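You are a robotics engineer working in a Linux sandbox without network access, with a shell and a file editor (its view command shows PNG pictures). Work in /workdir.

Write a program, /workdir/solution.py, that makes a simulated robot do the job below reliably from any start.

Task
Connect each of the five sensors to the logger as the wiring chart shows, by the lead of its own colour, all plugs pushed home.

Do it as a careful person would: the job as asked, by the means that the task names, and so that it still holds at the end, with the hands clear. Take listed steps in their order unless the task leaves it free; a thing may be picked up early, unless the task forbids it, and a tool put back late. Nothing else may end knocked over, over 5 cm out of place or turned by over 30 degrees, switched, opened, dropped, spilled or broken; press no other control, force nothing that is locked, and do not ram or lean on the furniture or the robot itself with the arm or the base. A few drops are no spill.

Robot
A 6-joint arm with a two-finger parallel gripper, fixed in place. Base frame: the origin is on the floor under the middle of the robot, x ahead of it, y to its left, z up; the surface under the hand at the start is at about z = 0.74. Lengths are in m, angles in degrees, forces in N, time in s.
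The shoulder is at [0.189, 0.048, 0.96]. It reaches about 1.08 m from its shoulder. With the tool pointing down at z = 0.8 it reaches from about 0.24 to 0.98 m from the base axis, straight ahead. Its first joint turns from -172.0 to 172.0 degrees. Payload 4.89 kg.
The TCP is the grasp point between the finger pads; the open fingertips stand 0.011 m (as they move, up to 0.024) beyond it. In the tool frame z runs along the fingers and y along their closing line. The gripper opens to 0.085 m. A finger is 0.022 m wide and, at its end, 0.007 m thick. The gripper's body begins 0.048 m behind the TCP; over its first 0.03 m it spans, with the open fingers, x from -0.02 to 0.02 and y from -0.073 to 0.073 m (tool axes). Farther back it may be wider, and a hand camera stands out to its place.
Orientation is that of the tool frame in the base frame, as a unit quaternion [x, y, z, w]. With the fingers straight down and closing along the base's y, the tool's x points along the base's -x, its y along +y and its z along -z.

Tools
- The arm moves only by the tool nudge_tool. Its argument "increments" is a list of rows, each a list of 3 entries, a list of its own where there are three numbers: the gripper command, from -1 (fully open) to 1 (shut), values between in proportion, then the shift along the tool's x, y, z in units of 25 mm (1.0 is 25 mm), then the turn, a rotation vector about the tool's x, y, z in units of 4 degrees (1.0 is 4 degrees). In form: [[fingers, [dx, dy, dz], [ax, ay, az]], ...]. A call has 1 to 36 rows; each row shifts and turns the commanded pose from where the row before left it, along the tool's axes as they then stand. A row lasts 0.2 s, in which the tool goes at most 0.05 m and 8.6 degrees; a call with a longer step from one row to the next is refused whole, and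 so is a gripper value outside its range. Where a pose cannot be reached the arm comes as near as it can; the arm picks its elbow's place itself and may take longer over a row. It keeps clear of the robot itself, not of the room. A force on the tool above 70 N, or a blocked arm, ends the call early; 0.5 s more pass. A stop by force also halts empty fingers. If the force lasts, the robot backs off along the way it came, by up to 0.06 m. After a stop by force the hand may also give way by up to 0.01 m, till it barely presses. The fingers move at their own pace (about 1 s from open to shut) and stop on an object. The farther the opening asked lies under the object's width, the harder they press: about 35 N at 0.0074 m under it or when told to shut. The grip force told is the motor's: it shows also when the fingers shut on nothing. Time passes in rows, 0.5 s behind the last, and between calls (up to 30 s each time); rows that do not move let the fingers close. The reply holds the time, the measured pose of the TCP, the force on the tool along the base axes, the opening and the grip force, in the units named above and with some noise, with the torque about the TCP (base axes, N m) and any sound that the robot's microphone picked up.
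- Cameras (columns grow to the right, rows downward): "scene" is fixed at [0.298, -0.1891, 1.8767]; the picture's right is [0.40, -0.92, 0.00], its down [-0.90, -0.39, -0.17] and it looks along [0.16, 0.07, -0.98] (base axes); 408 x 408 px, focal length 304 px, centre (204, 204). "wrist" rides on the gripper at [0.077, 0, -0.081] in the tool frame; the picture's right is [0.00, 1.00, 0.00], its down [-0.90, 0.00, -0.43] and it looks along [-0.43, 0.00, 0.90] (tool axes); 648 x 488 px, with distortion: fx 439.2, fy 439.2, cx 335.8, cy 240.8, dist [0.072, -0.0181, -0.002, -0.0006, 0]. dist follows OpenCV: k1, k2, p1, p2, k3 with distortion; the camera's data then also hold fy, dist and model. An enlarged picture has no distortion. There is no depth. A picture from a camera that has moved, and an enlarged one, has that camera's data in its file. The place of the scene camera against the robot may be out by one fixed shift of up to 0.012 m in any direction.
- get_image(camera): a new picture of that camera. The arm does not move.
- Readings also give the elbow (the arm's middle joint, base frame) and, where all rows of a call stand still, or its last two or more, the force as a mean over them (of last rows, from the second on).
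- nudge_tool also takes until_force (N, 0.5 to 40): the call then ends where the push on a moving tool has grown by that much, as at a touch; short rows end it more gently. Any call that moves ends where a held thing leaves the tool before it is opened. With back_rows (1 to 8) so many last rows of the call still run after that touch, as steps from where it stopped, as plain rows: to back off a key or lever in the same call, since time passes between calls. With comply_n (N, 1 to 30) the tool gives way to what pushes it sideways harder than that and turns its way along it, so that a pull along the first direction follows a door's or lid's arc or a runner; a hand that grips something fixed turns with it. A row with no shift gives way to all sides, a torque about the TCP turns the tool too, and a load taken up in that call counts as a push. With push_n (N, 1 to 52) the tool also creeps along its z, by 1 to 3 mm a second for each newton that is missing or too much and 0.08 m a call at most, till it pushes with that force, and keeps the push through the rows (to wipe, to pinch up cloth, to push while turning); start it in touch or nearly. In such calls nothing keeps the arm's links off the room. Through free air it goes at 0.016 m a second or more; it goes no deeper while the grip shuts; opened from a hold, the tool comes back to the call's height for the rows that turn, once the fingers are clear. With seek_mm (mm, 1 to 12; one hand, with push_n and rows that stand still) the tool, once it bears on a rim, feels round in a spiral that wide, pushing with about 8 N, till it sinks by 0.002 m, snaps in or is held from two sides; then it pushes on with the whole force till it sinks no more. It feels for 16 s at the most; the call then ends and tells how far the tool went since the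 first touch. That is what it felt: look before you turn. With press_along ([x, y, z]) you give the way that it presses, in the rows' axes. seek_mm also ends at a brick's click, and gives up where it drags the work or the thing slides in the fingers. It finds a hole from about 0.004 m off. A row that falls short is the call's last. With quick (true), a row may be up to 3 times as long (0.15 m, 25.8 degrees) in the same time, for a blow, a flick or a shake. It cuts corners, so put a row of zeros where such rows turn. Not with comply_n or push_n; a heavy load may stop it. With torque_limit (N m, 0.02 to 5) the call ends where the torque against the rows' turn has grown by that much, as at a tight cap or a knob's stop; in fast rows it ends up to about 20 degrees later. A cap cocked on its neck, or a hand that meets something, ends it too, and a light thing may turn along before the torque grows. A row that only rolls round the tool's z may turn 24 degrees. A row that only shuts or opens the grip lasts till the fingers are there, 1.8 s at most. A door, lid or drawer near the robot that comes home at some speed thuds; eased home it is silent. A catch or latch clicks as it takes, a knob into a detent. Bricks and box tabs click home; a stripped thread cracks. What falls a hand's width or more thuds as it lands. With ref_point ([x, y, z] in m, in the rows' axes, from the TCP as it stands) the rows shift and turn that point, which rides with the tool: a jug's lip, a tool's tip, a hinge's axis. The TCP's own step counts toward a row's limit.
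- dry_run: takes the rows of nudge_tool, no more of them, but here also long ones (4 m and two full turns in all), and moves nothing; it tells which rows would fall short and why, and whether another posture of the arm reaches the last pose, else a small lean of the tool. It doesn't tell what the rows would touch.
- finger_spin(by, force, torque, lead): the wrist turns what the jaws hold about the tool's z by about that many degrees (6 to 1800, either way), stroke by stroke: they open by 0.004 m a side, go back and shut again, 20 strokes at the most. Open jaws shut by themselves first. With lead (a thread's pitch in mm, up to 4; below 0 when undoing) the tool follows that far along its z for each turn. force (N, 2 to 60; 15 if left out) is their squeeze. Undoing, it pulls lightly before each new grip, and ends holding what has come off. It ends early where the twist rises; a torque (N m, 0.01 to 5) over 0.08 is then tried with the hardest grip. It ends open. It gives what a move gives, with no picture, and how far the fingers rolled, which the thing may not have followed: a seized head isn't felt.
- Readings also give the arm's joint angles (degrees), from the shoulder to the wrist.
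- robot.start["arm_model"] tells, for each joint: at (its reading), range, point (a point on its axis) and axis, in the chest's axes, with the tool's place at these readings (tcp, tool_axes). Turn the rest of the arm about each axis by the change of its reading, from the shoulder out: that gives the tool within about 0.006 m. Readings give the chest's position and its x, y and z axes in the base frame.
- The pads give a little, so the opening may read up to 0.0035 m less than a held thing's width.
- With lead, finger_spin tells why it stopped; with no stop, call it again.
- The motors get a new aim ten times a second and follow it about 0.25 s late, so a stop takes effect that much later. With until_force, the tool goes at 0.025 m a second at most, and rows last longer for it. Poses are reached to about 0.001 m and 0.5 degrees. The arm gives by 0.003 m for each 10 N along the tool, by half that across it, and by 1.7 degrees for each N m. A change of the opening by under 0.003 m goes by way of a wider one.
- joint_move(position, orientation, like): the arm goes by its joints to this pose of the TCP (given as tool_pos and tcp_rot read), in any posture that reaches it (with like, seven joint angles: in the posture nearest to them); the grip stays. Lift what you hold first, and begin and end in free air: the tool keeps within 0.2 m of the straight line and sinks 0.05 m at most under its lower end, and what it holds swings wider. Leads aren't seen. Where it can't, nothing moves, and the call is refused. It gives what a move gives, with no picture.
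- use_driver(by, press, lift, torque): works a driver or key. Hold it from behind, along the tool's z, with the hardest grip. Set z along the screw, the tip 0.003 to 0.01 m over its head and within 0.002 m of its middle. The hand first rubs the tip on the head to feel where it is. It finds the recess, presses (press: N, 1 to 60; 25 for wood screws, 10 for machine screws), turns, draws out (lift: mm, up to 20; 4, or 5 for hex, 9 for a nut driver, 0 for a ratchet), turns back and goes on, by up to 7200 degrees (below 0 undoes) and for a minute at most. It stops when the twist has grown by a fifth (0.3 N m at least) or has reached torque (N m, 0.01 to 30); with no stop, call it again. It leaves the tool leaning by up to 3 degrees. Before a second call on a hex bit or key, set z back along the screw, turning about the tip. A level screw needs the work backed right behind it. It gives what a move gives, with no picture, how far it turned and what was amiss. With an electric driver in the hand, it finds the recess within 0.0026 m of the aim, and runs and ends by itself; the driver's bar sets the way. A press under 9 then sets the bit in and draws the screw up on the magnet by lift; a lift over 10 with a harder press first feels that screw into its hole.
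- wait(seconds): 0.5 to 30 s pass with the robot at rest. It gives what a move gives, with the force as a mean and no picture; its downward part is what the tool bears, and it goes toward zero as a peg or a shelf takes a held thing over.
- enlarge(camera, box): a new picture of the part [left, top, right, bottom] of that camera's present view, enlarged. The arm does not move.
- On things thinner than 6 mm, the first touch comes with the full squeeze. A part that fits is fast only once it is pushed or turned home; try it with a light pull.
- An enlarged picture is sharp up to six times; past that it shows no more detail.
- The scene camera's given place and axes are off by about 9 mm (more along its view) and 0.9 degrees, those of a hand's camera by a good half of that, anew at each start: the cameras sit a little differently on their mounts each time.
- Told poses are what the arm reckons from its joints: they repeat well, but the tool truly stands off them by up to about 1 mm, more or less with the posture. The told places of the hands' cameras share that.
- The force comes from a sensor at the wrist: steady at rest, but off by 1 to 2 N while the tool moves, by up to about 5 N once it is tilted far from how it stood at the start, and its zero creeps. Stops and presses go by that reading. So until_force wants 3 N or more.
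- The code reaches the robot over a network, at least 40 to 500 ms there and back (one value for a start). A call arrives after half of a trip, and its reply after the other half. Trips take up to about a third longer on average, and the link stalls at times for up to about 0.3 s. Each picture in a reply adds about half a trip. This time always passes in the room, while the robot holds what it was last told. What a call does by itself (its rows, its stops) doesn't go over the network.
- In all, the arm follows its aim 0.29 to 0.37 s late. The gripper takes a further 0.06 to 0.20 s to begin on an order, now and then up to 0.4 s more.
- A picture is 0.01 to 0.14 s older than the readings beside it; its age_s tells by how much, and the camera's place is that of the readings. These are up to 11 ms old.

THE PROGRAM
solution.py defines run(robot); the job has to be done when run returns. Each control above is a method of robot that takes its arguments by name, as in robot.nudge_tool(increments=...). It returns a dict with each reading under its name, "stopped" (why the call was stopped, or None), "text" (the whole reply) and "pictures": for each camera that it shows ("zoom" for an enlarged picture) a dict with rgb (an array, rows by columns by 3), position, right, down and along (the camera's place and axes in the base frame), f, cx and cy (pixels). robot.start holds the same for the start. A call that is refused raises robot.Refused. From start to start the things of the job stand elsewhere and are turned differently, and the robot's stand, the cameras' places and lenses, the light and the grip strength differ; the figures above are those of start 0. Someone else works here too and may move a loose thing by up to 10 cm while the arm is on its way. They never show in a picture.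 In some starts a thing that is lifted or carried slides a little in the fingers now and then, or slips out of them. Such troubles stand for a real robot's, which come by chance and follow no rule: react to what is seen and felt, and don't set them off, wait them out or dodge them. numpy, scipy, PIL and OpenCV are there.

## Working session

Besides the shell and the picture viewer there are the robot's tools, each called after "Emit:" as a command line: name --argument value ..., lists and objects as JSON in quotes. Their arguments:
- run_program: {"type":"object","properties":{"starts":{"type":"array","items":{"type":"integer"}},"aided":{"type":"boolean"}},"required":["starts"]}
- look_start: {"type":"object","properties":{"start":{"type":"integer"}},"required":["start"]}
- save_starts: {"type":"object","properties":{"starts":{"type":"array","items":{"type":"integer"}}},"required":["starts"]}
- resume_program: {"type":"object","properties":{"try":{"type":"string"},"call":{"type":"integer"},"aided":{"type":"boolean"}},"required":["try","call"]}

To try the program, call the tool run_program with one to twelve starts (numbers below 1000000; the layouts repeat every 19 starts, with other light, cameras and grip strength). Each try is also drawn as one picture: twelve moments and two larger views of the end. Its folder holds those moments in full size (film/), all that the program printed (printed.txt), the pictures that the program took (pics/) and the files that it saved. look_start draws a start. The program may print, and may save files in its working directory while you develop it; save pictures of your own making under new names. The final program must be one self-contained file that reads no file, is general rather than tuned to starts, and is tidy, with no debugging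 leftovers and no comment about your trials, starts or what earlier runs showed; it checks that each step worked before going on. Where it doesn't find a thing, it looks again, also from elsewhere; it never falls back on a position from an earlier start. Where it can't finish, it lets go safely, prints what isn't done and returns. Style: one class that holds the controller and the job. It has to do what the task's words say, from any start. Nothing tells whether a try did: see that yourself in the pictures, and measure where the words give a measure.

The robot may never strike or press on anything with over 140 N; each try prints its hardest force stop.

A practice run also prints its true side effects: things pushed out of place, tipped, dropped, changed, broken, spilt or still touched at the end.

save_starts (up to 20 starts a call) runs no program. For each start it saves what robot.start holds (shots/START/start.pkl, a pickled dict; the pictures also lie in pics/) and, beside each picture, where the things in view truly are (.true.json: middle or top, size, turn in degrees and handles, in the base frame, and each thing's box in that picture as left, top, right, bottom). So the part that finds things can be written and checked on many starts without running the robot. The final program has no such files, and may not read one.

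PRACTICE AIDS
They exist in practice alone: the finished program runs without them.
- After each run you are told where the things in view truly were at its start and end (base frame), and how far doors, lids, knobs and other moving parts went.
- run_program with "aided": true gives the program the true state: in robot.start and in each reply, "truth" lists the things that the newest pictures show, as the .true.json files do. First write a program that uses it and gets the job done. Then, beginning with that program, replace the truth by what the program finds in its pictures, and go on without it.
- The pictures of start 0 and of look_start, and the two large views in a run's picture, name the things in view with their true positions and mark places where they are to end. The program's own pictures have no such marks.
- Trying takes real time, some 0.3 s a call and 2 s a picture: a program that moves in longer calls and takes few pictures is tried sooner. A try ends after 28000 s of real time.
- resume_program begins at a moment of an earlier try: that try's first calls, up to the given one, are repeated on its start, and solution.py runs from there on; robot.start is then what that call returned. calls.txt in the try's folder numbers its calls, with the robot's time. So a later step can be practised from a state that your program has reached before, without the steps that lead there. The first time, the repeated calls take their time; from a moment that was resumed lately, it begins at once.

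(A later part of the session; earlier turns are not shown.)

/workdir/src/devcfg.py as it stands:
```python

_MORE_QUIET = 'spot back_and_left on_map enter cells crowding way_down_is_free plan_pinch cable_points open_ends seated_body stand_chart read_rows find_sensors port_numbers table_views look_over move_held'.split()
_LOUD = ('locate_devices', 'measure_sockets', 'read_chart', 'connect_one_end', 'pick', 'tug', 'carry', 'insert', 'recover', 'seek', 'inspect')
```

```bash
cd /workdir && ls && wc -l src/*.py && cat build.sh && cat src/p1_head.py
```

```text
__pycache__
build.sh
pics
runs
shots
solution.py
src
start0
tmp
   70 src/dev.py
    3 src/devcfg.py
    6 src/main_all.py
   40 src/main_ins.py
    8 src/main_setup.py
   15 src/main_survey.py
  256 src/p1_head.py
  229 src/p2_ctrl.py
  253 src/p3_setup.py
   95 src/p4_leads.py
  284 src/p5_hands.py
   52 src/p6_job.py
 1311 total
#!/bin/bash
# build.sh main_xxx  -> dev build ; build.sh final -> clean file
cd /workdir
if [ "$1" = final ]; then cat src/p*.py src/z_run.py > solution.py; else cat src/p*.py src/devcfg.py src/dev.py src/$1.py > solution.py; fi
python3 -m py_compile solution.py && wc -l solution.py
"""Connect five sensors to a logger, each by the lead of its own colour, as the wiring chart shows.

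Everything is found with the wrist camera. Lengths are in metres, angles in degrees, forces in
newtons. A hand pose is the place of the TCP and (heading, pitch, roll): at zero the fingers point
down, close along y, and the camera looks from behind the hand toward +x.
"""
import functools
import itertools
from types import SimpleNamespace

import cv2
import numpy as np
from scipy import ndimage, optimize
from scipy.spatial import ConvexHull
from scipy.spatial.transform import Rotation

UP = np.array([0.0, 0.0, 1.0])

COLOURS = ("red", "orange", "yellow", "green", "blue")
HUE_BANDS = ((-40, 8), (8, 30), (30, 68), (90, 170), (195, 245))
UNSEEN, BARE, OTHER = -2, -1, 5
MAP_STEP = 0.0015

# The plug, along its axis from the middle of its coloured body, where it is held.
PLUG_RADIUS, PLUG_COLLAR, PLUG_TIP, PIN_LENGTH = 0.007, (0.012, 0.02), 0.03, 0.01
COLLAR_RING = np.array([(across, min(0.0065, 0.0092 - abs(across))) for across in np.linspace(-0.0056, 0.0056, 12)])
PLUG_OUTLINE = np.array(  # place, radius and slope of the body, its shoulder, the boot and the cable
    [(place, 0.0066, 0) for place in (0.009, 0.004, -0.001, -0.006)]
    + [(-0.01, 0.0067, slope) for slope in (0.3, 0.5, 0.7, 0.85, 1.0)]
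    + [(place, 0.0064 + 0.16 * place, 0.16) for place in (-0.017, -0.019, -0.021)]
    + [(-0.022, 0.0029, 0.5), (-0.022, 0.0029, 0.8), (-0.025, 0.002, 0)])

# The devices, measured from the middle of their row of sockets: (back, left, up) from and to.
SOCKET_HEIGHT = 0.048
SENSOR_PITCH, PORT_PITCH = 0.044, 0.0396
SENSOR_SOLIDS = (((0.0, -0.104, -0.048), (0.034, 0.104, 0.016)),
                 ((0.034, -0.122, -0.048), (0.04, 0.122, 0.022)),
                 ((0.04, -0.096, -0.048), (0.09, 0.096, 0.008)),
                 ((0.004, -0.122, -0.048), (0.04, 0.122, -0.043)))
LOGGER_SOLIDS = (((0.0, -0.11, -0.048), (0.083, 0.11, 0.035)),
                 ((0.012, -0.128, -0.048), (0.07, 0.128, -0.044)))

# The chart: a leaning sheet. Places on it are (left, up) from the middle of its foot.
CHART_WIDTH, CHART_LENGTH, CHART_DEPTH, CHART_LEAN = 0.42, 0.3, 0.195, 28.0
CHART_ROWS = (0.226, 0.193, 0.160, 0.127, 0.094)
CHART_LABEL, CHART_BOX = (0.073, 0.190), (-0.160, -0.112)

DIGITS = (".+###..  .####+.  .#####.  ...###.  ######+",
          "#####..  ######+  ###+##+  ..+###.  ##++...",
          "#++##..  +#..+##  .+..+##  ..####.  ##+....",
          "..###..  ....##+  ...+##.  .##.##.  ######.",
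          "..+##..  ...###.  ..####.  .#+.##.  ###+###",
          "..+##..  .+##+..  ....+##  ##++##+  ....+##",
          "..+##..  .##+...  ##...##  #######  ++..+##",
          "++###++  #######  #######  ....##.  ######+",
          "#######  #######  .#####.  ....##.  .####+.")

OPEN, GRIP_OPENING, CABLE_OPENING, RELEASE_OPENING = 0.085, 0.03, 0.02, 0.024
UPPER_ARM, FOREARM, WRIST_SIDE, WRIST_LINK, HAND_LENGTH = 0.425, 0.392, 0.133, 0.1, 0.242


class Trouble(Exception):
    """A step did not work as planned."""


def unit(vector):
    return vector / (np.linalg.norm(vector, axis=-1, keepdims=True) + 1e-12)


def wrap(angle):
    return (angle + 180.0) % 360.0 - 180.0


def heading_of(vector):
    return float(np.degrees(np.arctan2(vector[1], vector[0])))


def turn(heading, pitch=0.0, roll=0.0):
    """Axes (forward, left, up) as columns; a positive pitch raises the forward axis."""
    return Rotation.from_euler("ZYX", [heading, -pitch, roll], degrees=True).as_matrix()


def tool_axes(angles):
    return turn(*angles) * [-1.0, 1.0, -1.0]


def corners(low, high):
    return np.array(list(itertools.product(*zip(low, high))), float)


def disc(radius):
    size = 2 * int(round(radius)) + 1
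    return cv2.getStructuringElement(cv2.MORPH_ELLIPSE, (size, size))


def solid(points):
    """A convex body: its corners and the planes that bound it."""
    return SimpleNamespace(points=points, planes=np.unique(ConvexHull(points).equations.round(6), axis=0))


def distance_to(solids, points):
    """Distance of each point from the nearest body; it errs on the short side."""
    gaps = [(points @ body.planes[:, :3].T + body.planes[:, 3]).max(-1) for body in solids]
    return np.min(gaps, axis=0) if gaps else np.ones(points.shape[:-1])


def project(view, points):
    """Pixel (column, row) of points in the base frame; far outside for what is not in sight."""
    local = (np.asarray(points) - view.eye) @ view.axes
    depth = np.maximum(local[..., 2], 1e-4)
    x, y = local[..., 0] / depth, local[..., 1] / depth
    k1, k2, p1, p2 = view.dist[:4]
    r2 = x * x + y * y
    bend = np.minimum(r2, 1.2)
    gain = 1 + k1 * bend + k2 * bend * bend
    near = r2 < 1.2
    u = view.lens[0, 0] * (x * gain + near * (2 * p1 * x * y + p2 * (r2 + 2 * x * x)))
    v = view.lens[1, 1] * (y * gain + near * (p1 * (r2 + 2 * y * y) + 2 * p2 * x * y))
    return np.clip(np.stack([u + view.lens[0, 2], v + view.lens[1, 2]], -1), -2e4, 2e4)


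def sample(image, pixels, smooth=True):
    """The image at an array of pixels, zero outside it."""
    grid = pixels.astype(np.float32).reshape(-1, pixels.shape[-2], 2)
    values = cv2.remap(image, grid, None, cv2.INTER_LINEAR if smooth else cv2.INTER_NEAREST)
    return values.reshape(pixels.shape[:-1] + image.shape[2:])


def plane_grid(centre, row_axis, column_axis, half_height, half_width, step):
    rows = np.arange(-round(half_height / step), round(half_height / step) + 1) * step
    columns = np.arange(-round(half_width / step), round(half_width / step) + 1) * step
    return centre + rows[:, None, None] * row_axis + columns[None, :, None] * column_axis


def hue_and_strength(rgb):
    """Hue, and a saturation that fades where the picture is too dark to tell."""
    hue, saturation, value = cv2.split(cv2.cvtColor(rgb, cv2.COLOR_RGB2HSV))
    return (hue + 60) % 360 - 60, saturation * np.minimum(value / 0.13, 1)


def colour_labels(rgb, least=0.42):
    """Index into COLOURS for each pixel of a white-balanced image, BARE where it has none of them."""
    hue, strength = hue_and_strength(rgb)
    labels = np.full(hue.shape, BARE, np.int8)
    for index, (low, high) in enumerate(HUE_BANDS):
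        labels[(strength > least) & (hue >= low) & (hue < high)] = index
    return labels


def tint(rgb, colour):
    """For each pixel, how surely it shows this colour (0 to 1), then the logarithms of its own."""
    rgb = cv2.GaussianBlur(rgb, (0, 0), 0.7)
    hue, strength = hue_and_strength(rgb)
    low, high = HUE_BANDS[COLOURS.index(colour)]
    sure = np.clip(np.minimum(hue - low, high - hue) / 6 + 0.5, 0, 1) * np.clip((strength - 0.2) / 0.4, 0, 1)
    return np.dstack([sure, np.log(rgb + 0.08)])


def direction(heading, pitch=0.0):
    heading, pitch = np.radians(np.broadcast_arrays(heading, pitch))
    return np.stack([np.cos(pitch) * np.cos(heading), np.cos(pitch) * np.sin(heading), np.sin(pitch)], -1)


def plug_outline(eye, poses):
    """Points on the outline of plugs at (x, y, z, heading, pitch) and on their collars, with normals."""
    middle, axis = poses[:, None, :3], direction(poses[:, 3], poses[:, 4])[:, None]
    sight = unit(eye - middle)
    side = unit(np.cross(axis, sight))
    near = np.cross(side, axis)
    slant = np.sum(sight * axis, -1, keepdims=True) / np.sum(sight * near, -1, keepdims=True)
    place, radius, slope = np.vstack([PLUG_OUTLINE] * 2).T[..., None]
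    sine = np.clip(slope * slant, -0.85, 0.85)
    flank = np.repeat([1, -1], len(PLUG_OUTLINE))[:, None] * np.sqrt(1 - sine ** 2) * side + sine * near
    ring = COLLAR_RING[:, :1] * side + COLLAR_RING[:, 1:] * near
    points = [place * axis + radius * flank] + [end * axis + ring for end in PLUG_COLLAR]
    normals = [unit(flank - slope * axis)] + [np.broadcast_to(np.cross(sight, side), ring.shape)] * 2
    return middle + np.concatenate(points, 1), np.concatenate(normals, 1)


def plug_scores(view, tinted, poses, margin):
    """For each pose, how well the colour ends at the outline and how sharp the collar's front edge is."""
    points, normals = plug_outline(view.eye, poses)
    inner, outer = project(view, points - margin * normals), project(view, points + margin * normals)
    seen = sample(view.open, inner, False) * sample(view.open, outer, False)
    change = sample(tinted, inner) - sample(tinted, outer)
    front = len(COLLAR_RING)
    step = np.hstack([change[:, :-front, 0], np.tanh(np.linalg.norm(change[:, -front:, 1:], axis=-1) / 0.4)])
    return np.sum(step * seen, 1) / np.maximum(seen.sum(1), 0.8 * seen.shape[1])


def fit_plug(view, tinted, guess, spread):
    """The plug that lies best on the picture; `spread` is its play (along, across, up, heading, pitch)."""
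    random = np.random.default_rng(0)
    frame = np.eye(5)
    frame[:3, :3] = turn(guess[3]).T
    pixel = np.linalg.norm(guess[:3] - view.eye) / view.lens[0, 0]
    best, scatter = np.zeros(5), np.eye(5)
    for margin in np.geomspace(max(0.0012, 2.5 * pixel), max(0.00025, 1.6 * pixel), 12):
        soft = cv2.GaussianBlur(tinted, (0, 0), 0.6 * margin / pixel)
        tries = random.multivariate_normal(best, scatter, 500)
        scores = plug_scores(view, soft, guess + tries * spread @ frame, margin) - 0.004 * np.sum(tries ** 2, 1)
        leaders = tries[np.argsort(scores)[-50:]]
        best, scatter = leaders.mean(0), 2.2 * np.cov(leaders.T) + 1e-4 * np.eye(5)
    pose = guess + best * spread @ frame
    score = plug_scores(view, tinted, pose[None], max(0.0012, 1.8 * pixel))[0]
    return SimpleNamespace(place=pose[:3], heading=wrap(pose[3]), pitch=pose[4], score=score, fine=scores.max())


def read_digits(patches):
    """The numbers 1 to 5 shown, once each, by five upright patches of light print on dark."""
    ink = np.array([[{"#": 1.0, "+": 0.5, ".": 0.0}[c] for c in row.replace(" ", "")] for row in DIGITS])
    shapes = [unit((shape - shape.mean()).ravel()) for shape in np.hsplit(ink, 5)]
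    match = np.zeros((5, 5))
    for index, patch in enumerate(patches):
        level = (np.percentile(patch, 25) + np.percentile(patch, 96)) / 2
        count, parts, stats, middles = cv2.connectedComponentsWithStats((patch > level).astype(np.uint8))
        if count < 2:
            continue
        off_centre = np.linalg.norm(middles[1:] / patch.shape[::-1] - 0.5, axis=1)
        best = 1 + np.argmax(stats[1:, 4] * np.exp(-(off_centre / 0.25) ** 2))
        x, y, width, height, _ = stats[best]
        glyph = (parts[y:y + height, x:x + width] == best).astype(np.float32)
        glyph = cv2.resize(glyph, (7, 9), interpolation=cv2.INTER_AREA)
        match[index] = [unit((glyph - glyph.mean()).ravel()) @ shape for shape in shapes]
    rows, numbers = optimize.linear_sum_assignment(-match)
    if np.sum((match.argmax(1) == numbers) & (match[rows, numbers] > 0.6)) < 4:
        return None
    return [int(number) + 1 for number in numbers]


def fingertip(opening):
    """How far the fingertips stand beyond the TCP."""
    return np.sqrt(0.057 ** 2 - (opening / 2 - 0.006) ** 2) - 0.033


def finger_blocks(opening):
    """The corners of the blocks that make up the two fingers, in the tool frame."""
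    gap, tip = opening / 2, fingertip(opening)
    blocks = [corners((-0.011, gap, tip - 0.038), (0.011, gap + 0.007, tip)),
              corners((-0.008, gap, tip - 0.04), (0.008, gap + 0.014, tip - 0.007)),
              np.vstack([corners((-0.014, gap, tip - 0.05), (0.014, gap + 0.034, tip - 0.035)),
                         corners((-0.019, 0.01, -0.09), (0.019, 0.069, -0.06))])]
    return blocks + [block * [1, -1, 1] for block in blocks]


@functools.lru_cache(maxsize=None)
def hand_points(opening):
    """Points on the outside of the gripper, in the tool frame."""
    edges = [np.linspace(a, b, 4) for block in finger_blocks(opening)
             for a, b in itertools.combinations(block[ConvexHull(block).vertices], 2)
             if np.count_nonzero(a - b) == 1 or a[0] * b[0] > 0 > (a[2] + 0.055) * (b[2] + 0.055)]
    around = np.radians(np.arange(0, 360, 45))
    rings = [np.column_stack([0.04 * np.cos(around), 0.04 * np.sin(around), np.full(8, z)])
             for z in (-0.1, -0.14, -0.18)]
    points = np.vstack(edges + rings + [corners((-0.055, -0.015, -0.125), (-0.03, 0.015, -0.085))])
    return np.unique(points.round(4), axis=0)
```

```bash
cd /workdir && cat src/p2_ctrl.py src/p3_setup.py
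```

```text
class Wiring:
    """The controller and the job."""

    def __init__(self, robot):
        self.robot = robot
        self.reading = robot.start
        self.opening = OPEN
        self.angles = np.zeros(3)
        self.take_measured_pose()
        first_joint = np.array(robot.start["arm_model"]["point"][0])
        self.shoulder = np.array(robot.start["chest position"]) + first_joint
        self.wide = robot.start["pictures"]["wrist"]
        self.told_eye = (self.wide["position"] - self.aim) @ self.aim_axes
        self.told_axes = self.aim_axes.T @ np.column_stack([self.wide[k] for k in ("right", "down", "along")])
        self.wide_spot = self.aim + self.aim_axes @ [-0.008, 0, 0.018]
        self.mount = np.zeros(6)
        self.white = None
        self.table = 0.74
        self.devices = []
        self.sockets = {}
        self.chart = None
        self.ports = {}
        self.seated = {}
        self.grid = self.map = None
        self.holding = False
        self.sounds = ""

    # ---------------------------------------------------------------- moving

    def measured_pose(self):
        return np.array(self.reading["tool_pos"]), Rotation.from_quat(self.reading["tcp_rot"]).as_matrix()

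    def take_measured_pose(self):
        """Take the pose that the arm reports as the one it was told to hold."""
        self.aim, self.aim_axes = self.measured_pose()
        heading, pitch, roll = Rotation.from_matrix(self.aim_axes * [-1, 1, -1]).as_euler("ZYX", degrees=True)
        self.angles = np.array([self.angles[0] + wrap(heading - self.angles[0]), -pitch, roll])

    def force(self):
        return np.array(self.reading.get("mean force", self.reading["force"]))

    def row(self, shift=(0, 0, 0), spin=(0, 0, 0)):
        fingers = float(np.clip(1 - 2 * self.opening / OPEN, -1, 1))
        return [fingers, [float(s) / 0.025 for s in shift], [float(a) / 4 for a in spin]]

    def follow(self, poses, speed=0.24, rest=1, pressing=False, **options):
        """Move in straight lines through (place, angles) poses; tell whether the last was reached."""
        rows, marks = [], []
        place, axes, angles = self.aim, self.aim_axes, self.angles
        for goal, goal_angles in poses:
            count = max(1, int(np.ceil(np.linalg.norm(goal - place) / (0.2 * speed))),
                        int(np.ceil(np.linalg.norm(goal_angles - angles) / 7.0)))
            for step, step_angles in zip(np.linspace(place, goal, count + 1)[1:],
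                                         np.linspace(angles, goal_angles, count + 1)[1:]):
                step_axes = tool_axes(step_angles)
                spin = Rotation.from_matrix(axes.T @ step_axes).as_rotvec(degrees=True)
                rows.append(self.row((step - place) @ axes, spin))
                place, axes, angles = step, step_axes, step_angles
                marks.append((place, axes, angles))
        rows += [self.row()] * rest
        marks += marks[-1:] * rest
        for first in range(0, len(rows), 36):
            self.reading = self.robot.nudge_tool(increments=rows[first:first + 36], **options)
            self.sounds += str(self.reading.get("heard") or "")
            self.aim, self.aim_axes, self.angles = marks[first:first + 36][-1]
            place, axes = self.measured_pose()
            twist = Rotation.from_matrix(axes.T @ self.aim_axes).magnitude()
            if self.reading["stopped"] or np.linalg.norm(place - self.aim) > 0.012 * (1 + pressing) or twist > 0.06:
                self.take_measured_pose()
                return False
        if not pressing and np.linalg.norm(self.force()) < 3:
            self.aim = self.aim + 0.4 * (place - self.aim)
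            self.aim_axes = self.aim_axes @ Rotation.from_rotvec(
                0.4 * Rotation.from_matrix(self.aim_axes.T @ axes).as_rotvec()).as_matrix()
        return True

    def shift(self, by, **options):
        return self.follow([(self.aim + by, self.angles)], **options)

    def set_opening(self, opening):
        self.opening = opening
        self.reading = self.robot.nudge_tool(increments=[self.row()])

    def bearing(self, place):
        """The angle of the first joint with the hand pointing down over this place."""
        offset = (place - self.shoulder)[:2]
        return heading_of(offset) - np.degrees(np.arcsin(min(1.0, WRIST_SIDE / np.linalg.norm(offset))))

    def within_wrist_range(self, place, heading):
        """The same heading, or the nearest that the last joint allows."""
        bearing = self.bearing(place)
        return bearing + float(np.clip(wrap(heading - bearing), -168, 168))

    def arm_spheres(self, place, axes):
        """Centres of the wrist and forearm, or None where the pose is out of reach."""
        wrist = place - HAND_LENGTH * axes[:, 2]
        if np.linalg.norm((wrist - self.shoulder)[:2]) < 0.25:
            return None
        side = turn(self.bearing(wrist))[:, 1]
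        inner = wrist - WRIST_LINK * unit(np.cross(axes[:, 2], side))
        elbow_side = inner - WRIST_SIDE * side
        span = np.linalg.norm(elbow_side - self.shoulder)
        if not 0.2 < span < UPPER_ARM + FOREARM - 0.012:
            return None
        return np.array([wrist, inner, elbow_side, elbow_side + 0.12 * (self.shoulder - elbow_side) / span])

    def obstacles(self):
        things = self.devices + [self.chart] * bool(self.chart)
        return [body for thing in things for body in thing.solids] + list(self.seated.values())

    def clearance(self, place, angles, opening):
        """The least gap between hand or arm and the things that stand on the table; -1 out of reach."""
        axes = tool_axes(angles)
        arm = self.arm_spheres(place, axes)
        if arm is None or abs(angles[0] - self.bearing(place)) > 171:
            return -1.0
        housing = self.told_eye + corners((-0.014, -0.017, -0.04), (0.021, 0.017, 0.0))
        hand = place + np.vstack([hand_points(round(opening, 3)), housing]) @ axes.T
        bodies = self.obstacles()
        return min(distance_to(bodies, hand).min(), distance_to(bodies, arm).min() - 0.065)

    def way_is_free(self, poses, margin=0.015):
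        """Whether the straight lines through the poses keep clear; the two ends may be tighter."""
        opening = max(self.opening, self.reading["opening"])
        steps = [np.r_[self.aim, self.angles]]
        for place, angles in poses:
            goal = np.r_[place, angles]
            count = int(max(np.linalg.norm((goal - steps[-1])[:3]) / 0.025, np.abs(goal - steps[-1])[3:].max() / 10))
            steps += list(np.linspace(steps[-1], goal, count + 2)[1:])
        ends = min(self.clearance(step[:3], step[3:], opening) for step in (steps[0], steps[-1]))
        least = min(margin, max(ends - 0.002, -0.5))
        return all(self.clearance(step[:3], step[3:], opening) >= least for step in steps[1:-1])

    def travel(self, place, angles):
        """Go to a pose through free air, above the leads and clear of what stands on the table."""
        goal = (np.asarray(place, float), np.asarray(angles, float))

        def over(pose, height, inward):
            offset = (pose[0] - self.shoulder) * [1, 1, 0]
            spot = pose[0] - inward * unit(offset) * (np.linalg.norm(offset) > 0.6)
            return np.r_[spot[:2], max(spot[2], self.table + height)], pose[1]

        def middle(height):
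            offsets = (np.array([self.aim, goal[0]]) - self.shoulder) * [1, 1, 0]
            spot = self.shoulder + 0.45 * unit(unit(offsets).sum(0))
            return np.r_[spot[:2], self.table + height], (self.angles + goal[1]) / 2

        here = (self.aim, self.angles)
        ways = [[over(here, 0.1, 0), over(here, height, inward)] + [middle(height)] * detour
                + [over(goal, height, inward), over(goal, 0.1, 0), goal]
                for detour in (0, 1) for inward in (0, 0.08, 0.2) for height in (0.1, 0.15, 0.22, 0.32)]
        for way in ways:
            way = [pose for pose, before in zip(way, [here] + way)
                   if np.abs(np.r_[pose] - np.r_[before]).max() > 1e-6] or [goal]
            if self.way_is_free(way):
                if self.follow(way, rest=2):
                    return
                self.shift(0.02 * UP)
                raise Trouble("the arm stopped short of its goal")
        raise Trouble("there is no free way for the arm")

    # ---------------------------------------------------------------- looking

    def look(self, box=None):
        """A new picture of the wrist camera, or of a part of its view, enlarged."""
        if box is None:
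            picture = self.robot.get_image(camera="wrist")["pictures"]["wrist"]
        else:
            picture = self.robot.enlarge(camera="wrist", box=[int(b) for b in box])["pictures"]["zoom"]
        rgb = picture["rgb"].astype(np.float32) / 255
        if self.white is None:
            grey = rgb[(rgb.min(2) > 0.7 * rgb.max(2)) & (rgb.max(2) > 0.3)]
            self.white = np.median(grey / grey.mean(1, keepdims=True), 0) if len(grey) else np.ones(3, np.float32)
        view = self.camera(picture)
        view.rgb = rgb / self.white
        view.tool, view.tool_axes = self.measured_pose()
        view.clear = np.full(rgb.shape[:2], 1, np.uint8)
        for block in finger_blocks(self.reading["opening"]):
            outline = project(view, view.tool + block @ view.tool_axes.T).astype(np.int32)
            cv2.fillConvexPoly(view.clear, cv2.convexHull(outline), 0)
        view.clear = cv2.erode(view.clear, disc(4 if self.mount.any() else 20))
        view.open = np.ones_like(view.clear)
        return view

    def camera(self, picture):
        view = SimpleNamespace(
            told_eye=np.array(picture["position"]),
            told_axes=Rotation.from_matrix(np.column_stack([picture[k] for k in ("right", "down", "along")])).as_matrix(),
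            lens=np.array([[picture["f"], 0, picture["cx"] - 0.5],
                           [0, picture.get("fy", picture["f"]), picture["cy"] - 0.5], [0, 0, 1]]),
            dist=np.array(picture.get("dist", np.zeros(5)), float))
        return self.mounted(view, self.mount)

    @staticmethod
    def mounted(view, mount):
        """Correct the told place and axes of the camera for the way it really sits."""
        view.eye = view.told_eye + view.told_axes @ mount[:3]
        view.axes = view.told_axes @ Rotation.from_rotvec(mount[3:]).as_matrix()
        return view

    def viewpoint(self, target, distance, angles, drop=0.0):
        """The TCP's place that shows the target from this far, `drop` degrees below the picture's middle."""
        sight = self.told_axes @ [0, np.sin(np.radians(drop)), np.cos(np.radians(drop))]
        return target - tool_axes(angles) @ (self.told_eye + distance * sight)

    def look_at(self, target, distance, angles, drop=0.0):
        """Look at the target with open fingers, from the nearest pose to the one asked that is free."""
        for farther, lean in itertools.product((0, 0.04, -0.04, 0.09), (0, -8, 8, -16, 16, 28)):
            leaning = np.add(angles, [0, lean, 0])
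            place = self.viewpoint(target, distance + farther, leaning, drop)
            leaning[0] = self.within_wrist_range(place, leaning[0])
            if place[2] > self.table + 0.11 and self.clearance(place, leaning, OPEN) > 0.03:
                if self.clearance(self.aim, self.angles, OPEN) > 0.01 and self.aim[2] > self.table + 0.07:
                    self.opening = OPEN
                self.travel(place, leaning)
                if self.reading["opening"] < OPEN - 0.005:
                    self.set_opening(OPEN)
                return self.look()
        raise Trouble("there is no free place to look from")

    def views_from(self, wishes):
        """The views that can be had, one for each (target, distance, angles, drop)."""
        for wish in wishes:
            try:
                yield self.look_at(*wish)
            except Trouble:
                continue

    # ---------------------------------------------------------------- the sensors, the logger and the chart

    def find_sensors(self, view):
        """The places of five coloured blocks that stand in a row, in the order of COLOURS."""
        step = 0.002
        grid = plane_grid(np.r_[view.eye[:2], self.table + 0.06], [1, 0, 0], [0, 1, 0], 0.7, 0.7, step)
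        labels = colour_labels(sample(view.rgb, project(view, grid)))
        blocks = []
        for index in range(len(COLOURS)):
            thick = cv2.morphologyEx((labels == index).astype(np.uint8), cv2.MORPH_OPEN, disc(0.008 / step))
            _, _, stats, middles = cv2.connectedComponentsWithStats(thick)
            blocks.append([grid[round(y), round(x)] for (x, y), stat in zip(middles[1:], stats[1:])
                           if 0.0005 < stat[4] * step ** 2 < 0.0026 and max(stat[2:4]) * step < 0.075])
        best, least = None, 0.008
        for places in map(np.array, itertools.product(*blocks)):
            along = np.linalg.svd(places - places.mean(0))[2][0]
            ranks = np.argsort(np.argsort(places @ along)) - 2
            error = np.linalg.norm(places - places.mean(0) - SENSOR_PITCH * ranks[:, None] * along, axis=1).mean()
            if error < least:
                best, least = places, error
        return best

    def device(self, holes, shapes):
        """A device, given its row of sockets; they face the robot."""
        middle = holes.mean(0)
        along = np.linalg.svd(holes - middle)[2][0]
        back = unit(np.cross(along, UP))
        heading = heading_of(back * np.sign(back @ (middle - self.shoulder)))
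        axes = turn(heading)
        return SimpleNamespace(holes=holes, middle=middle, heading=heading, axes=axes, shapes=shapes,
                               solids=[solid(middle + corners(*shape) @ axes.T) for shape in shapes])

    @staticmethod
    def hole_map(view, middle, axes, half_height, half_width, step):
        """A piece of a device's face, and how much each place on it looks like a socket's dark hole."""
        grid = plane_grid(middle, -axes[:, 2], -axes[:, 1], half_height, half_width, step)
        pixels = project(view, grid)
        light = np.log(sample(view.rgb, pixels).max(-1) + 0.05)
        inner = cv2.GaussianBlur(light, (0, 0), 0.0012 / step)
        rim = np.min([ndimage.shift(inner, 0.0062 / step * np.array([np.cos(a), np.sin(a)]), order=0, mode="nearest")
                      for a in np.radians(np.arange(0, 360, 45))], axis=0)
        seen = cv2.erode(sample(view.clear, pixels, False), disc(0.005 / step))
        return grid, light, np.maximum(rim - inner, 0) * seen

    def find_hole(self, view, guess, axes, reach):
        """The point of the face where a hole shows within `reach` of the guess, or None."""
        step = 0.0002
        grid, light, score = self.hole_map(view, guess, axes, reach + 0.008, reach + 0.008, step)
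        score[np.linalg.norm(grid - guess, axis=-1) > reach] = 0
        if score.max() < 0.3:
            return None
        point = grid[np.unravel_index(score.argmax(), score.shape)]
        for _ in range(3):
            off = np.linalg.norm(grid - point, axis=-1)
            dark, bright = np.median(light[off < 0.002]), np.median(light[(off > 0.0045) & (off < 0.006)])
            weight = np.clip((bright - light) / max(bright - dark, 0.1) * 2 - 0.5, 0, 1) * (off < 0.0048)
            point = np.tensordot(weight, grid, 2) / (weight.sum() + 1e-9)
        return point if 0.0024 < np.sqrt(weight.sum() / np.pi) * step < 0.0043 else None

    def find_row(self, view, device, reach):
        """Where the view shows the device's five holes, up to `reach` along the row from where expected."""
        step = 0.001
        grid, _, score = self.hole_map(view, device.middle, device.axes, 0.03, reach + 0.11, step)
        score = cv2.dilate(np.minimum(score, 0.6), disc(0.002 / step))
        spread = device.holes - device.middle
        scales = np.linspace(0.86, 1.18, 17)
        totals = np.array([cv2.GaussianBlur(sum(ndimage.shift(score, (0, tooth), order=0) for tooth in
                                                scale * spread @ device.axes[:, 1] / step), (0, 0), 1.5)
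                           for scale in scales])
        totals[:, np.abs((grid - device.middle) @ device.axes[:, 1]) > reach] = 0
        if totals.max() < 1.3:
            return [None] * 5
        scale, row, column = np.unravel_index(totals.argmax(), totals.shape)
        return [self.find_hole(view, guess, device.axes, 0.004) for guess in grid[row, column] + scales[scale] * spread]

    def locate_devices(self):
        """Find the sensors and, in line with them, the logger, to within a centimetre."""
        self.follow([(np.r_[self.aim[:2], max(self.aim[2], self.table + 0.36)], self.angles)], rest=0)
        spots = [np.array([x, y, self.table]) for x in (0.6, 0.7, 0.45) for y in (-0.08, -0.35, 0.2)]
        for view in self.views_from((spot, 0.52, (0, 0, 0), -3) for spot in spots):
            blocks = self.find_sensors(view)
            if blocks is None:
                continue
            rough = self.device(blocks, SENSOR_SOLIDS)
            ranks = np.argsort(np.argsort(blocks @ rough.axes[:, 1])) - 2
            middle = np.r_[(rough.middle - 0.014 * rough.axes[:, 0])[:2], self.table + SOCKET_HEIGHT]
            left = rough.axes[:, 1]
            sensors = self.device(middle + SENSOR_PITCH * ranks[:, None] * left, SENSOR_SOLIDS)
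            for side in (-1, 1):
                centre = middle + 0.25 * side * left
                logger = self.device(centre - PORT_PITCH * np.arange(-2, 3)[:, None] * left, LOGGER_SOLIDS)
                for front in self.views_from([((middle + centre) / 2, 0.38, (sensors.heading, 12, 0), 2)]):
                    ports = self.find_row(front, logger, 0.06)
                    offsets = [port - hole for port, hole in zip(ports, logger.holes) if port is not None]
                    if len(offsets) >= 4:
                        moved = np.mean(offsets, 0) @ left * left
                        self.devices = [sensors, self.device(logger.holes + moved, LOGGER_SOLIDS)]
                        return
        raise Trouble("the sensors and the logger were not found")

    def feel_table(self):
        """Touch a bare place in front of the devices, to learn the height of the table."""
        spots = self.spot(-0.1, np.array([0.0, 0.06, -0.06, 0.12, -0.12]))
        for view in self.views_from([(spots[0], 0.3, (self.devices[0].heading, 0, 0))]):
            patches = [plane_grid(spot, [1, 0, 0], [0, 1, 0], 0.03, 0.04, 0.002) for spot in spots]
            taken = [np.sum(colour_labels(sample(view.rgb, project(view, patch))) != BARE) for patch in patches]
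            self.opening = GRIP_OPENING
            self.travel(spots[np.argmin(taken)] + 0.07 * UP, self.angles)
            touched = not self.shift(-0.035 * UP, speed=0.025, until_force=4) \
                or not self.shift(-0.03 * UP, speed=0.008, until_force=4)
            height = self.aim[2] - fingertip(GRIP_OPENING)
            self.shift(0.08 * UP)
            if touched:
                rise = (height - self.table) * UP
                self.devices = [self.device(device.holes + rise, device.shapes) for device in self.devices]
                self.table = height
                return
        raise Trouble("the table was not felt")

    def adjust(self, views, sightings):
        """Fit the ten holes and the camera's seat on the hand to all sightings (view, hole, pixel)."""
        which_view, which_hole, pixels = map(np.array, zip(*sightings))
        guess = np.vstack([device.holes for device in self.devices])

        def errors(values):
            holes = values[6:].reshape(-1, 3)
            shown = np.array([project(self.mounted(view, values[:6]), holes) for view in views])
            return np.r_[(shown[which_view, which_hole] - pixels).ravel() / 0.4,
                         values[:3] / 0.005, values[3:6] / 0.01, (holes - guess).ravel() / 0.03,
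                         (holes[:, 2].mean() - self.table - SOCKET_HEIGHT) / 0.0004]

        fit = optimize.least_squares(errors, np.r_[self.mount, guess.ravel()], loss="soft_l1", x_scale=0.001)
        self.mount = fit.x[:6]
        misses = np.linalg.norm(errors(fit.x)[:2 * len(pixels)].reshape(-1, 2), axis=1) * 0.4
        counts = np.bincount(which_hole[misses < 2], minlength=10).reshape(2, 5)
        devices = []
        for device, holes, seen in zip(self.devices, fit.x[6:].reshape(2, 5, 3), counts):
            if np.sum(seen >= 3) < 3:
                return False
            ranks = np.argsort(np.argsort(device.holes @ device.axes[:, 1]))
            line = np.polyfit(ranks[seen >= 3], holes[seen >= 3], 1)
            devices.append(self.device(ranks[:, None] * line[0] + line[1], device.shapes))
        self.devices = devices
        return np.median(misses) < 1.0

    def measure_sockets(self):
        """Look at the sockets from many sides: that tells both their places and the camera's own."""
        sensors, logger = self.devices
        views, sightings = [], []
        for extra in (0, 12, -12):
            stances = ((sensors, 0.22, -32, 20, 0), (sensors, 0.24, 25, 8, -10), (sensors, 0.3, 0, 22, 8),
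                       (logger, 0.24, -30, 8, 10), (logger, 0.2, 0, 24, -6), (logger, 0.22, 38, 18, 0))
            for view in self.views_from((device.middle, distance, (device.heading + yaw + extra, pitch, roll), 2)
                                        for device, distance, yaw, pitch, roll in stances):
                points = self.find_row(view, sensors, 0.019) + self.find_row(view, logger, 0.019)
                sightings += [(len(views), index, project(view, point))
                              for index, point in enumerate(points) if point is not None]
                views.append(view)
            if len(views) >= 5 and len(sightings) >= 25 and self.adjust(views, sightings):
                numbers = self.port_numbers(views)
                if numbers:
                    for names, device in zip((COLOURS, numbers), self.devices):
                        self.sockets.update({name: SimpleNamespace(place=hole, heading=device.heading, axes=device.axes)
                                             for name, hole in zip(names, device.holes)})
                    return
        raise Trouble("the sockets could not be measured")

    def port_numbers(self, views):
        """The numbers printed over the logger's ports."""
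        logger = self.devices[1]
        spots = logger.holes + 0.023 * UP
        for view in sorted(views, key=lambda view: -unit(logger.middle - view.eye) @ logger.axes[:, 0]):
            grids = [plane_grid(spot, -UP, -logger.axes[:, 1], 0.012, 0.012, 0.0004) for spot in spots]
            numbers = read_digits([sample(view.rgb, project(view, grid)).mean(-1) for grid in grids])
            if numbers:
                return numbers
        return None

    def on_chart(self, pose, places):
        """Base-frame points of (left, up) places on a chart that stands at (x, y, heading)."""
        x, y, heading = (np.asarray(value)[..., None] for value in pose)
        left, up = np.moveaxis(np.asarray(places, float), -1, 0)
        back, rise = up * np.sin(np.radians(CHART_LEAN)), up * np.cos(np.radians(CHART_LEAN))
        cos, sin = np.cos(np.radians(heading)), np.sin(np.radians(heading))
        return np.stack(np.broadcast_arrays(x + back * cos - left * sin, y + back * sin + left * cos,
                                            self.table + rise), -1)

    def find_chart(self, view):
        """The pose (x, y, heading) at which the chart's print lies best on the picture, or None."""
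        bright = np.percentile(view.rgb.min(2), 85)
        coloured = (colour_labels(view.rgb) >= 0) & (view.rgb.max(2) > 0.45 * bright)
        dark = (view.rgb.max(2) < 0.45 * bright) & (view.clear > 0)
        paper = (view.rgb.min(2) > 0.6 * bright) & ~coloured
        rows = np.array(CHART_ROWS)
        (label_in, label_out), (box_out, box_in) = CHART_LABEL, CHART_BOX
        marks = [(coloured, itertools.product((label_in + 0.003, label_out - 0.003), np.r_[rows - 0.01, rows + 0.01])),
                 (coloured, itertools.product((-0.09, -0.02, 0.05), rows)),
                 (dark, itertools.product((box_out + 0.004, box_in - 0.004), np.r_[rows - 0.01, rows + 0.01])),
                 (paper, itertools.product((label_out + 0.005, label_in - 0.005, box_in + 0.005, box_out - 0.005),
                                           np.r_[rows - 0.009, rows + 0.009])),
                 (paper, itertools.product(np.linspace(-0.16, 0.19, 12), (rows[-1] - 0.02, rows[-1] - 0.05)))]
        marks = [(mask.astype(np.float32), np.array(list(places))) for mask, places in marks]
        start = np.mean([device.middle for device in self.devices], 0) + 0.2 * self.devices[0].axes[:, 0]
        best, span = np.r_[start[:2], self.devices[0].heading], np.array([0.2, 0.3, 28.0])
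        for count, blur in ((41, 4.0), (15, 2.0), (11, 1.0), (9, 0.7)):
            poses = np.stack(np.meshgrid(*np.linspace(best - span, best + span, count).T)).reshape(3, count, -1)
            soft = [(cv2.GaussianBlur(mask, (0, 0), blur), places) for mask, places in marks]
            score = np.array([np.mean([sample(mask, project(view, self.on_chart(batch, places))).mean(-1)
                                       for mask, places in soft], 0) for batch in poses.transpose(1, 0, 2)])
            best = poses.reshape(3, -1)[:, score.argmax()]
            span = span * 4 / (count - 1)
        return best if score.max() > 0.55 else None

    def read_chart(self):
        """Find the chart and read from it the port of each colour."""
        heading = self.devices[0].heading
        target = np.mean([device.middle for device in self.devices], 0) + 0.26 * self.devices[0].axes[:, 0] + 0.1 * UP
        for yaw, pitch, distance in ((0, 22, 0.5), (0, 26, 0.42), (-15, 22, 0.46), (15, 18, 0.55), (0, 10, 0.55)):
            for view in self.views_from([(target, distance, (heading + yaw, pitch, 0), -6)]):
                pose = self.find_chart(view)
                if pose is None:
                    continue
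                target = self.on_chart(pose, [(0.0, CHART_ROWS[2])])[0]
                self.stand_chart(pose)
                wiring = self.read_rows(view, pose)
                if wiring:
                    return wiring
        raise Trouble("the wiring chart could not be read")

    def stand_chart(self, pose):
        half = CHART_WIDTH / 2
        sheet = self.on_chart(pose, list(itertools.product((-half, half), (0, CHART_LENGTH))))
        back = turn(pose[2])[:, 0]
        foot = np.vstack([sheet[::2], sheet[::2] + CHART_DEPTH * back])
        self.chart = SimpleNamespace(pose=pose, solids=[solid(np.vstack([sheet, sheet + 0.012 * back])),
                                                        solid(np.vstack([foot, foot + 0.005 * UP]))])

    def read_rows(self, view, pose):
        """For each colour the number in the box at which its line ends, or None if any is unclear."""
        def pixels(left, up, half_width, half_height):
            places = plane_grid(np.array([left, up]), [0, -1], [-1, 0], half_height, half_width, 0.0005)
            return project(view, self.on_chart(pose, places.reshape(-1, 2)).reshape(places.shape[:2] + (3,)))

        boxes = [pixels(np.mean(CHART_BOX), row, 0.018, 0.0135) for row in CHART_ROWS]
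        if min(sample(view.clear, box, False).mean() for box in boxes) < 0.98:
            return None
        numbers = read_digits([sample(view.rgb, box).mean(-1) for box in boxes])
        ends = [colour_labels(sample(view.rgb, pixels(CHART_BOX[1] + 0.01, row, 0.006, 0.006))) for row in CHART_ROWS]
        votes = np.array([np.bincount(end[end >= 0], minlength=5) for end in ends])
        if not numbers or votes.max(1).min() < 40 or len(set(votes.argmax(1))) < 5:
            return None
        return {COLOURS[colour]: number for colour, number in zip(votes.argmax(1), numbers)}
```

```bash
cd /workdir && cat src/p4_leads.py src/p6_job.py src/main_all.py dev.py devcfg.py
```

```text
    # ---------------------------------------------------------------- finding the leads

    def spot(self, back, left, up=0.0):
        """A place given from the middle of the foot of the devices' fronts."""
        middle = np.mean([device.middle for device in self.devices], 0) - SOCKET_HEIGHT * UP
        return middle + np.stack(np.broadcast_arrays(back, left, up), -1) @ self.devices[0].axes.T

    def back_and_left(self, place):
        return ((place - self.spot(0, 0)) @ self.devices[0].axes).T[:2]

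    def start_map(self):
        """A map of the table, to be filled with the colour that lies at each place."""
        self.grid = plane_grid(self.spot(0.08, 0, 0.003), [1, 0, 0], [0, 1, 0], 0.42, 0.75, MAP_STEP)
        self.map = np.full(self.grid.shape[:2], UNSEEN, np.int8)

    def on_map(self, layer, places):
        return sample(layer, (places - self.grid[0, 0])[..., 1::-1] / MAP_STEP, False)

    def enter(self, view):
        """Enter into the map what the view shows of the table."""
        view.open = view.clear.copy()
        for body in self.obstacles():
            points = np.linspace(body.points[:, None], body.points, 6).reshape(-1, 3)
            points = points[(points - view.eye) @ view.axes[:, 2] > 0.01]
            if len(points) > 2:
                cv2.fillConvexPoly(view.open, cv2.convexHull(project(view, points).astype(np.int32)), 0)
        view.open = cv2.erode(view.open, disc(2))
        pixels = project(view, self.grid)
        view.seen = (sample(view.open, pixels, False) > 0) & (unit(view.eye - self.grid)[..., 2] > 0.66)
        labels, faint = (sample(colour_labels(view.rgb, least) + 1, pixels, False) - 1 for least in (0.34, 0.2))
        size = round(0.036 / MAP_STEP)
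        for hues in ([0], [1, 2], [3], [4]):
            alike = np.isin(faint, hues)
            broad = cv2.blur(alike.astype(np.float32), (size, size)) > 0.8
            labels[alike & (cv2.dilate(broad.astype(np.uint8), np.ones((2 * size, 2 * size))) > 0)] = OTHER
        self.map[view.seen] = labels[view.seen]
        return view

    def loose_plugs(self, view, colour):
        """The plugs of this colour that the view shows lying on the table."""
        tinted = tint(view.rgb, colour)
        thickness = ndimage.distance_transform_edt(view.seen & (self.map == COLOURS.index(colour))) * MAP_STEP
        headings, slides = np.reshape(np.meshgrid(np.arange(-180, 180, 10), np.arange(-0.012, 0.013, 0.003)), (2, -1))
        plugs = []
        for _ in range(10):
            if thickness.max() < 0.0052:
                break
            lump = self.grid[np.unravel_index(cv2.GaussianBlur(thickness, (0, 0), 1).argmax(), thickness.shape)]
            thickness[np.linalg.norm(self.grid - lump, axis=-1) < 0.013] = 0
            sight = lump - view.eye
            place = view.eye + sight * (self.table + PLUG_RADIUS - view.eye[2]) / sight[2]
            poses = np.column_stack([place + slides[:, None] * direction(headings), headings, 0 * headings])
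            scores = plug_scores(view, tinted, poses, 0.0025)
            if scores.max() > 0.25:
                plugs.append(fit_plug(view, tinted, poses[scores.argmax()], [0.004, 0.003, 0.0012, 10, 3]))
        plugs.sort(key=lambda plug: -plug.score)
        return [plug for index, plug in enumerate(plugs) if plug.score > 0.58
                and all(np.linalg.norm(plug.place - better.place) > 0.012 for better in plugs[:index])]

    def table_views(self, spots):
        """Views of the table around (back, left) spots, entered into the map."""
        angles = (self.devices[0].heading, 0, 0)
        return map(self.enter, self.views_from((self.spot(*spot), 0.42, angles, -10) for spot in spots))

    def search(self, colour, near):
        """Look over the table, first around `near`, and give the loose plugs of this colour, view by view."""
        spots = [(back, left) for back in (-0.08, 0.1, 0.26) for left in (-0.5, -0.27, 0.0, 0.3)]
        spots.sort(key=lambda spot: np.linalg.norm(self.spot(*spot) - near))
        back, left = self.back_and_left(near)
        for view in self.table_views([(np.clip(back, -0.08, 0.2), np.clip(left, -0.5, 0.4))] + spots):
            plugs = self.loose_plugs(view, colour)
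            if plugs:
                return plugs
        return []

    def cells(self, colour):
        """The places on the map that show the lead of this colour, without stray specks."""
        _, parts, stats, _ = cv2.connectedComponentsWithStats((self.map == COLOURS.index(colour)).astype(np.uint8))
        return (parts > 0) & (stats[parts, 4] > 25)

    def order_of_leads(self):
        """The colours in the order in which to take them: a lead that lies on top of another comes first."""
        for _ in self.table_views([(0.12, 0.34), (-0.06, 0.3), (-0.06, -0.3), (0.1, -0.4), (0.24, -0.36)]):
            pass
        masks = {colour: self.cells(colour).astype(np.uint8) for colour in COLOURS}
        cut = {colour: cv2.morphologyEx(mask, cv2.MORPH_CLOSE, disc(0.008 / MAP_STEP)) for colour, mask in masks.items()}
        distance = np.linalg.norm((self.grid - self.spot(-0.03, 0)) * [2, 1, 0], axis=-1)
        order = []
        while len(order) < len(COLOURS):
            rest = [colour for colour in COLOURS if colour not in order]
            order.append(min(rest, key=lambda colour: (
                sum(np.sum(cut[colour] & masks[other]) // 4 for other in rest if other != colour),
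                distance[masks[colour] > 0].min(initial=1.0))))
        return order

    # ---------------------------------------------------------------- the job

    def open_ends(self, colour):
        return [name for name in (colour, self.ports[colour]) if name not in self.seated]

    def connect_one_end(self, colour):
        """Find a loose plug of the lead and put it into the nearer of the lead's open sockets."""
        places = self.grid[self.cells(colour)]
        near = self.expected.get(colour, places.mean(0) if len(places) else self.spot(0, 0))
        plugs = self.search(colour, near)
        if not plugs:
            raise Trouble("no loose plug was found")
        grips = [(self.plan_grip(plug), plug) for plug in plugs]
        for grip, plug in sorted((pair for pair in grips if pair[0]), key=lambda pair: pair[0].cost):
            self.expected[colour] = plug.place
            if self.pick(colour, plug):
                break
        else:
            plug = min(plugs, key=lambda plug: np.linalg.norm(plug.place - self.shoulder))
            self.expected[colour] = self.tug(colour, plug.place)
            return
        name = min(self.open_ends(colour), key=lambda name: np.linalg.norm(self.sockets[name].place - plug.place))
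        socket = self.sockets[name]
        self.expected[colour] = (plug.place + socket.place - 0.1 * socket.axes[:, 0]) / 2
        self.carry(socket)
        if not any(self.insert(colour, socket) for _ in range(3)):
            raise Trouble("the plug would not go in")
        self.let_go()
        self.seated[name] = self.seated_body(socket)

    def recover(self):
        if self.holding:
            self.put_down()
        else:
            self.let_go()

    def work(self):
        self.locate_devices()
        self.feel_table()
        self.measure_sockets()
        self.ports = self.read_chart()
        self.start_map()
        self.expected = {}
        for colour in self.order_of_leads():
            for _ in range(8):
                if not self.open_ends(colour):
                    break
                try:
                    self.connect_one_end(colour)
                except Trouble:
                    self.recover()


def dev_main(robot):
    job = Wiring(robot)
    job.work()
    print(sorted(map(str, job.seated)), [l[2:90] for l in _LOG if l.startswith('! connect')])cat: dev.py: No such file or directory
cat: devcfg.py: No such file or directory
```

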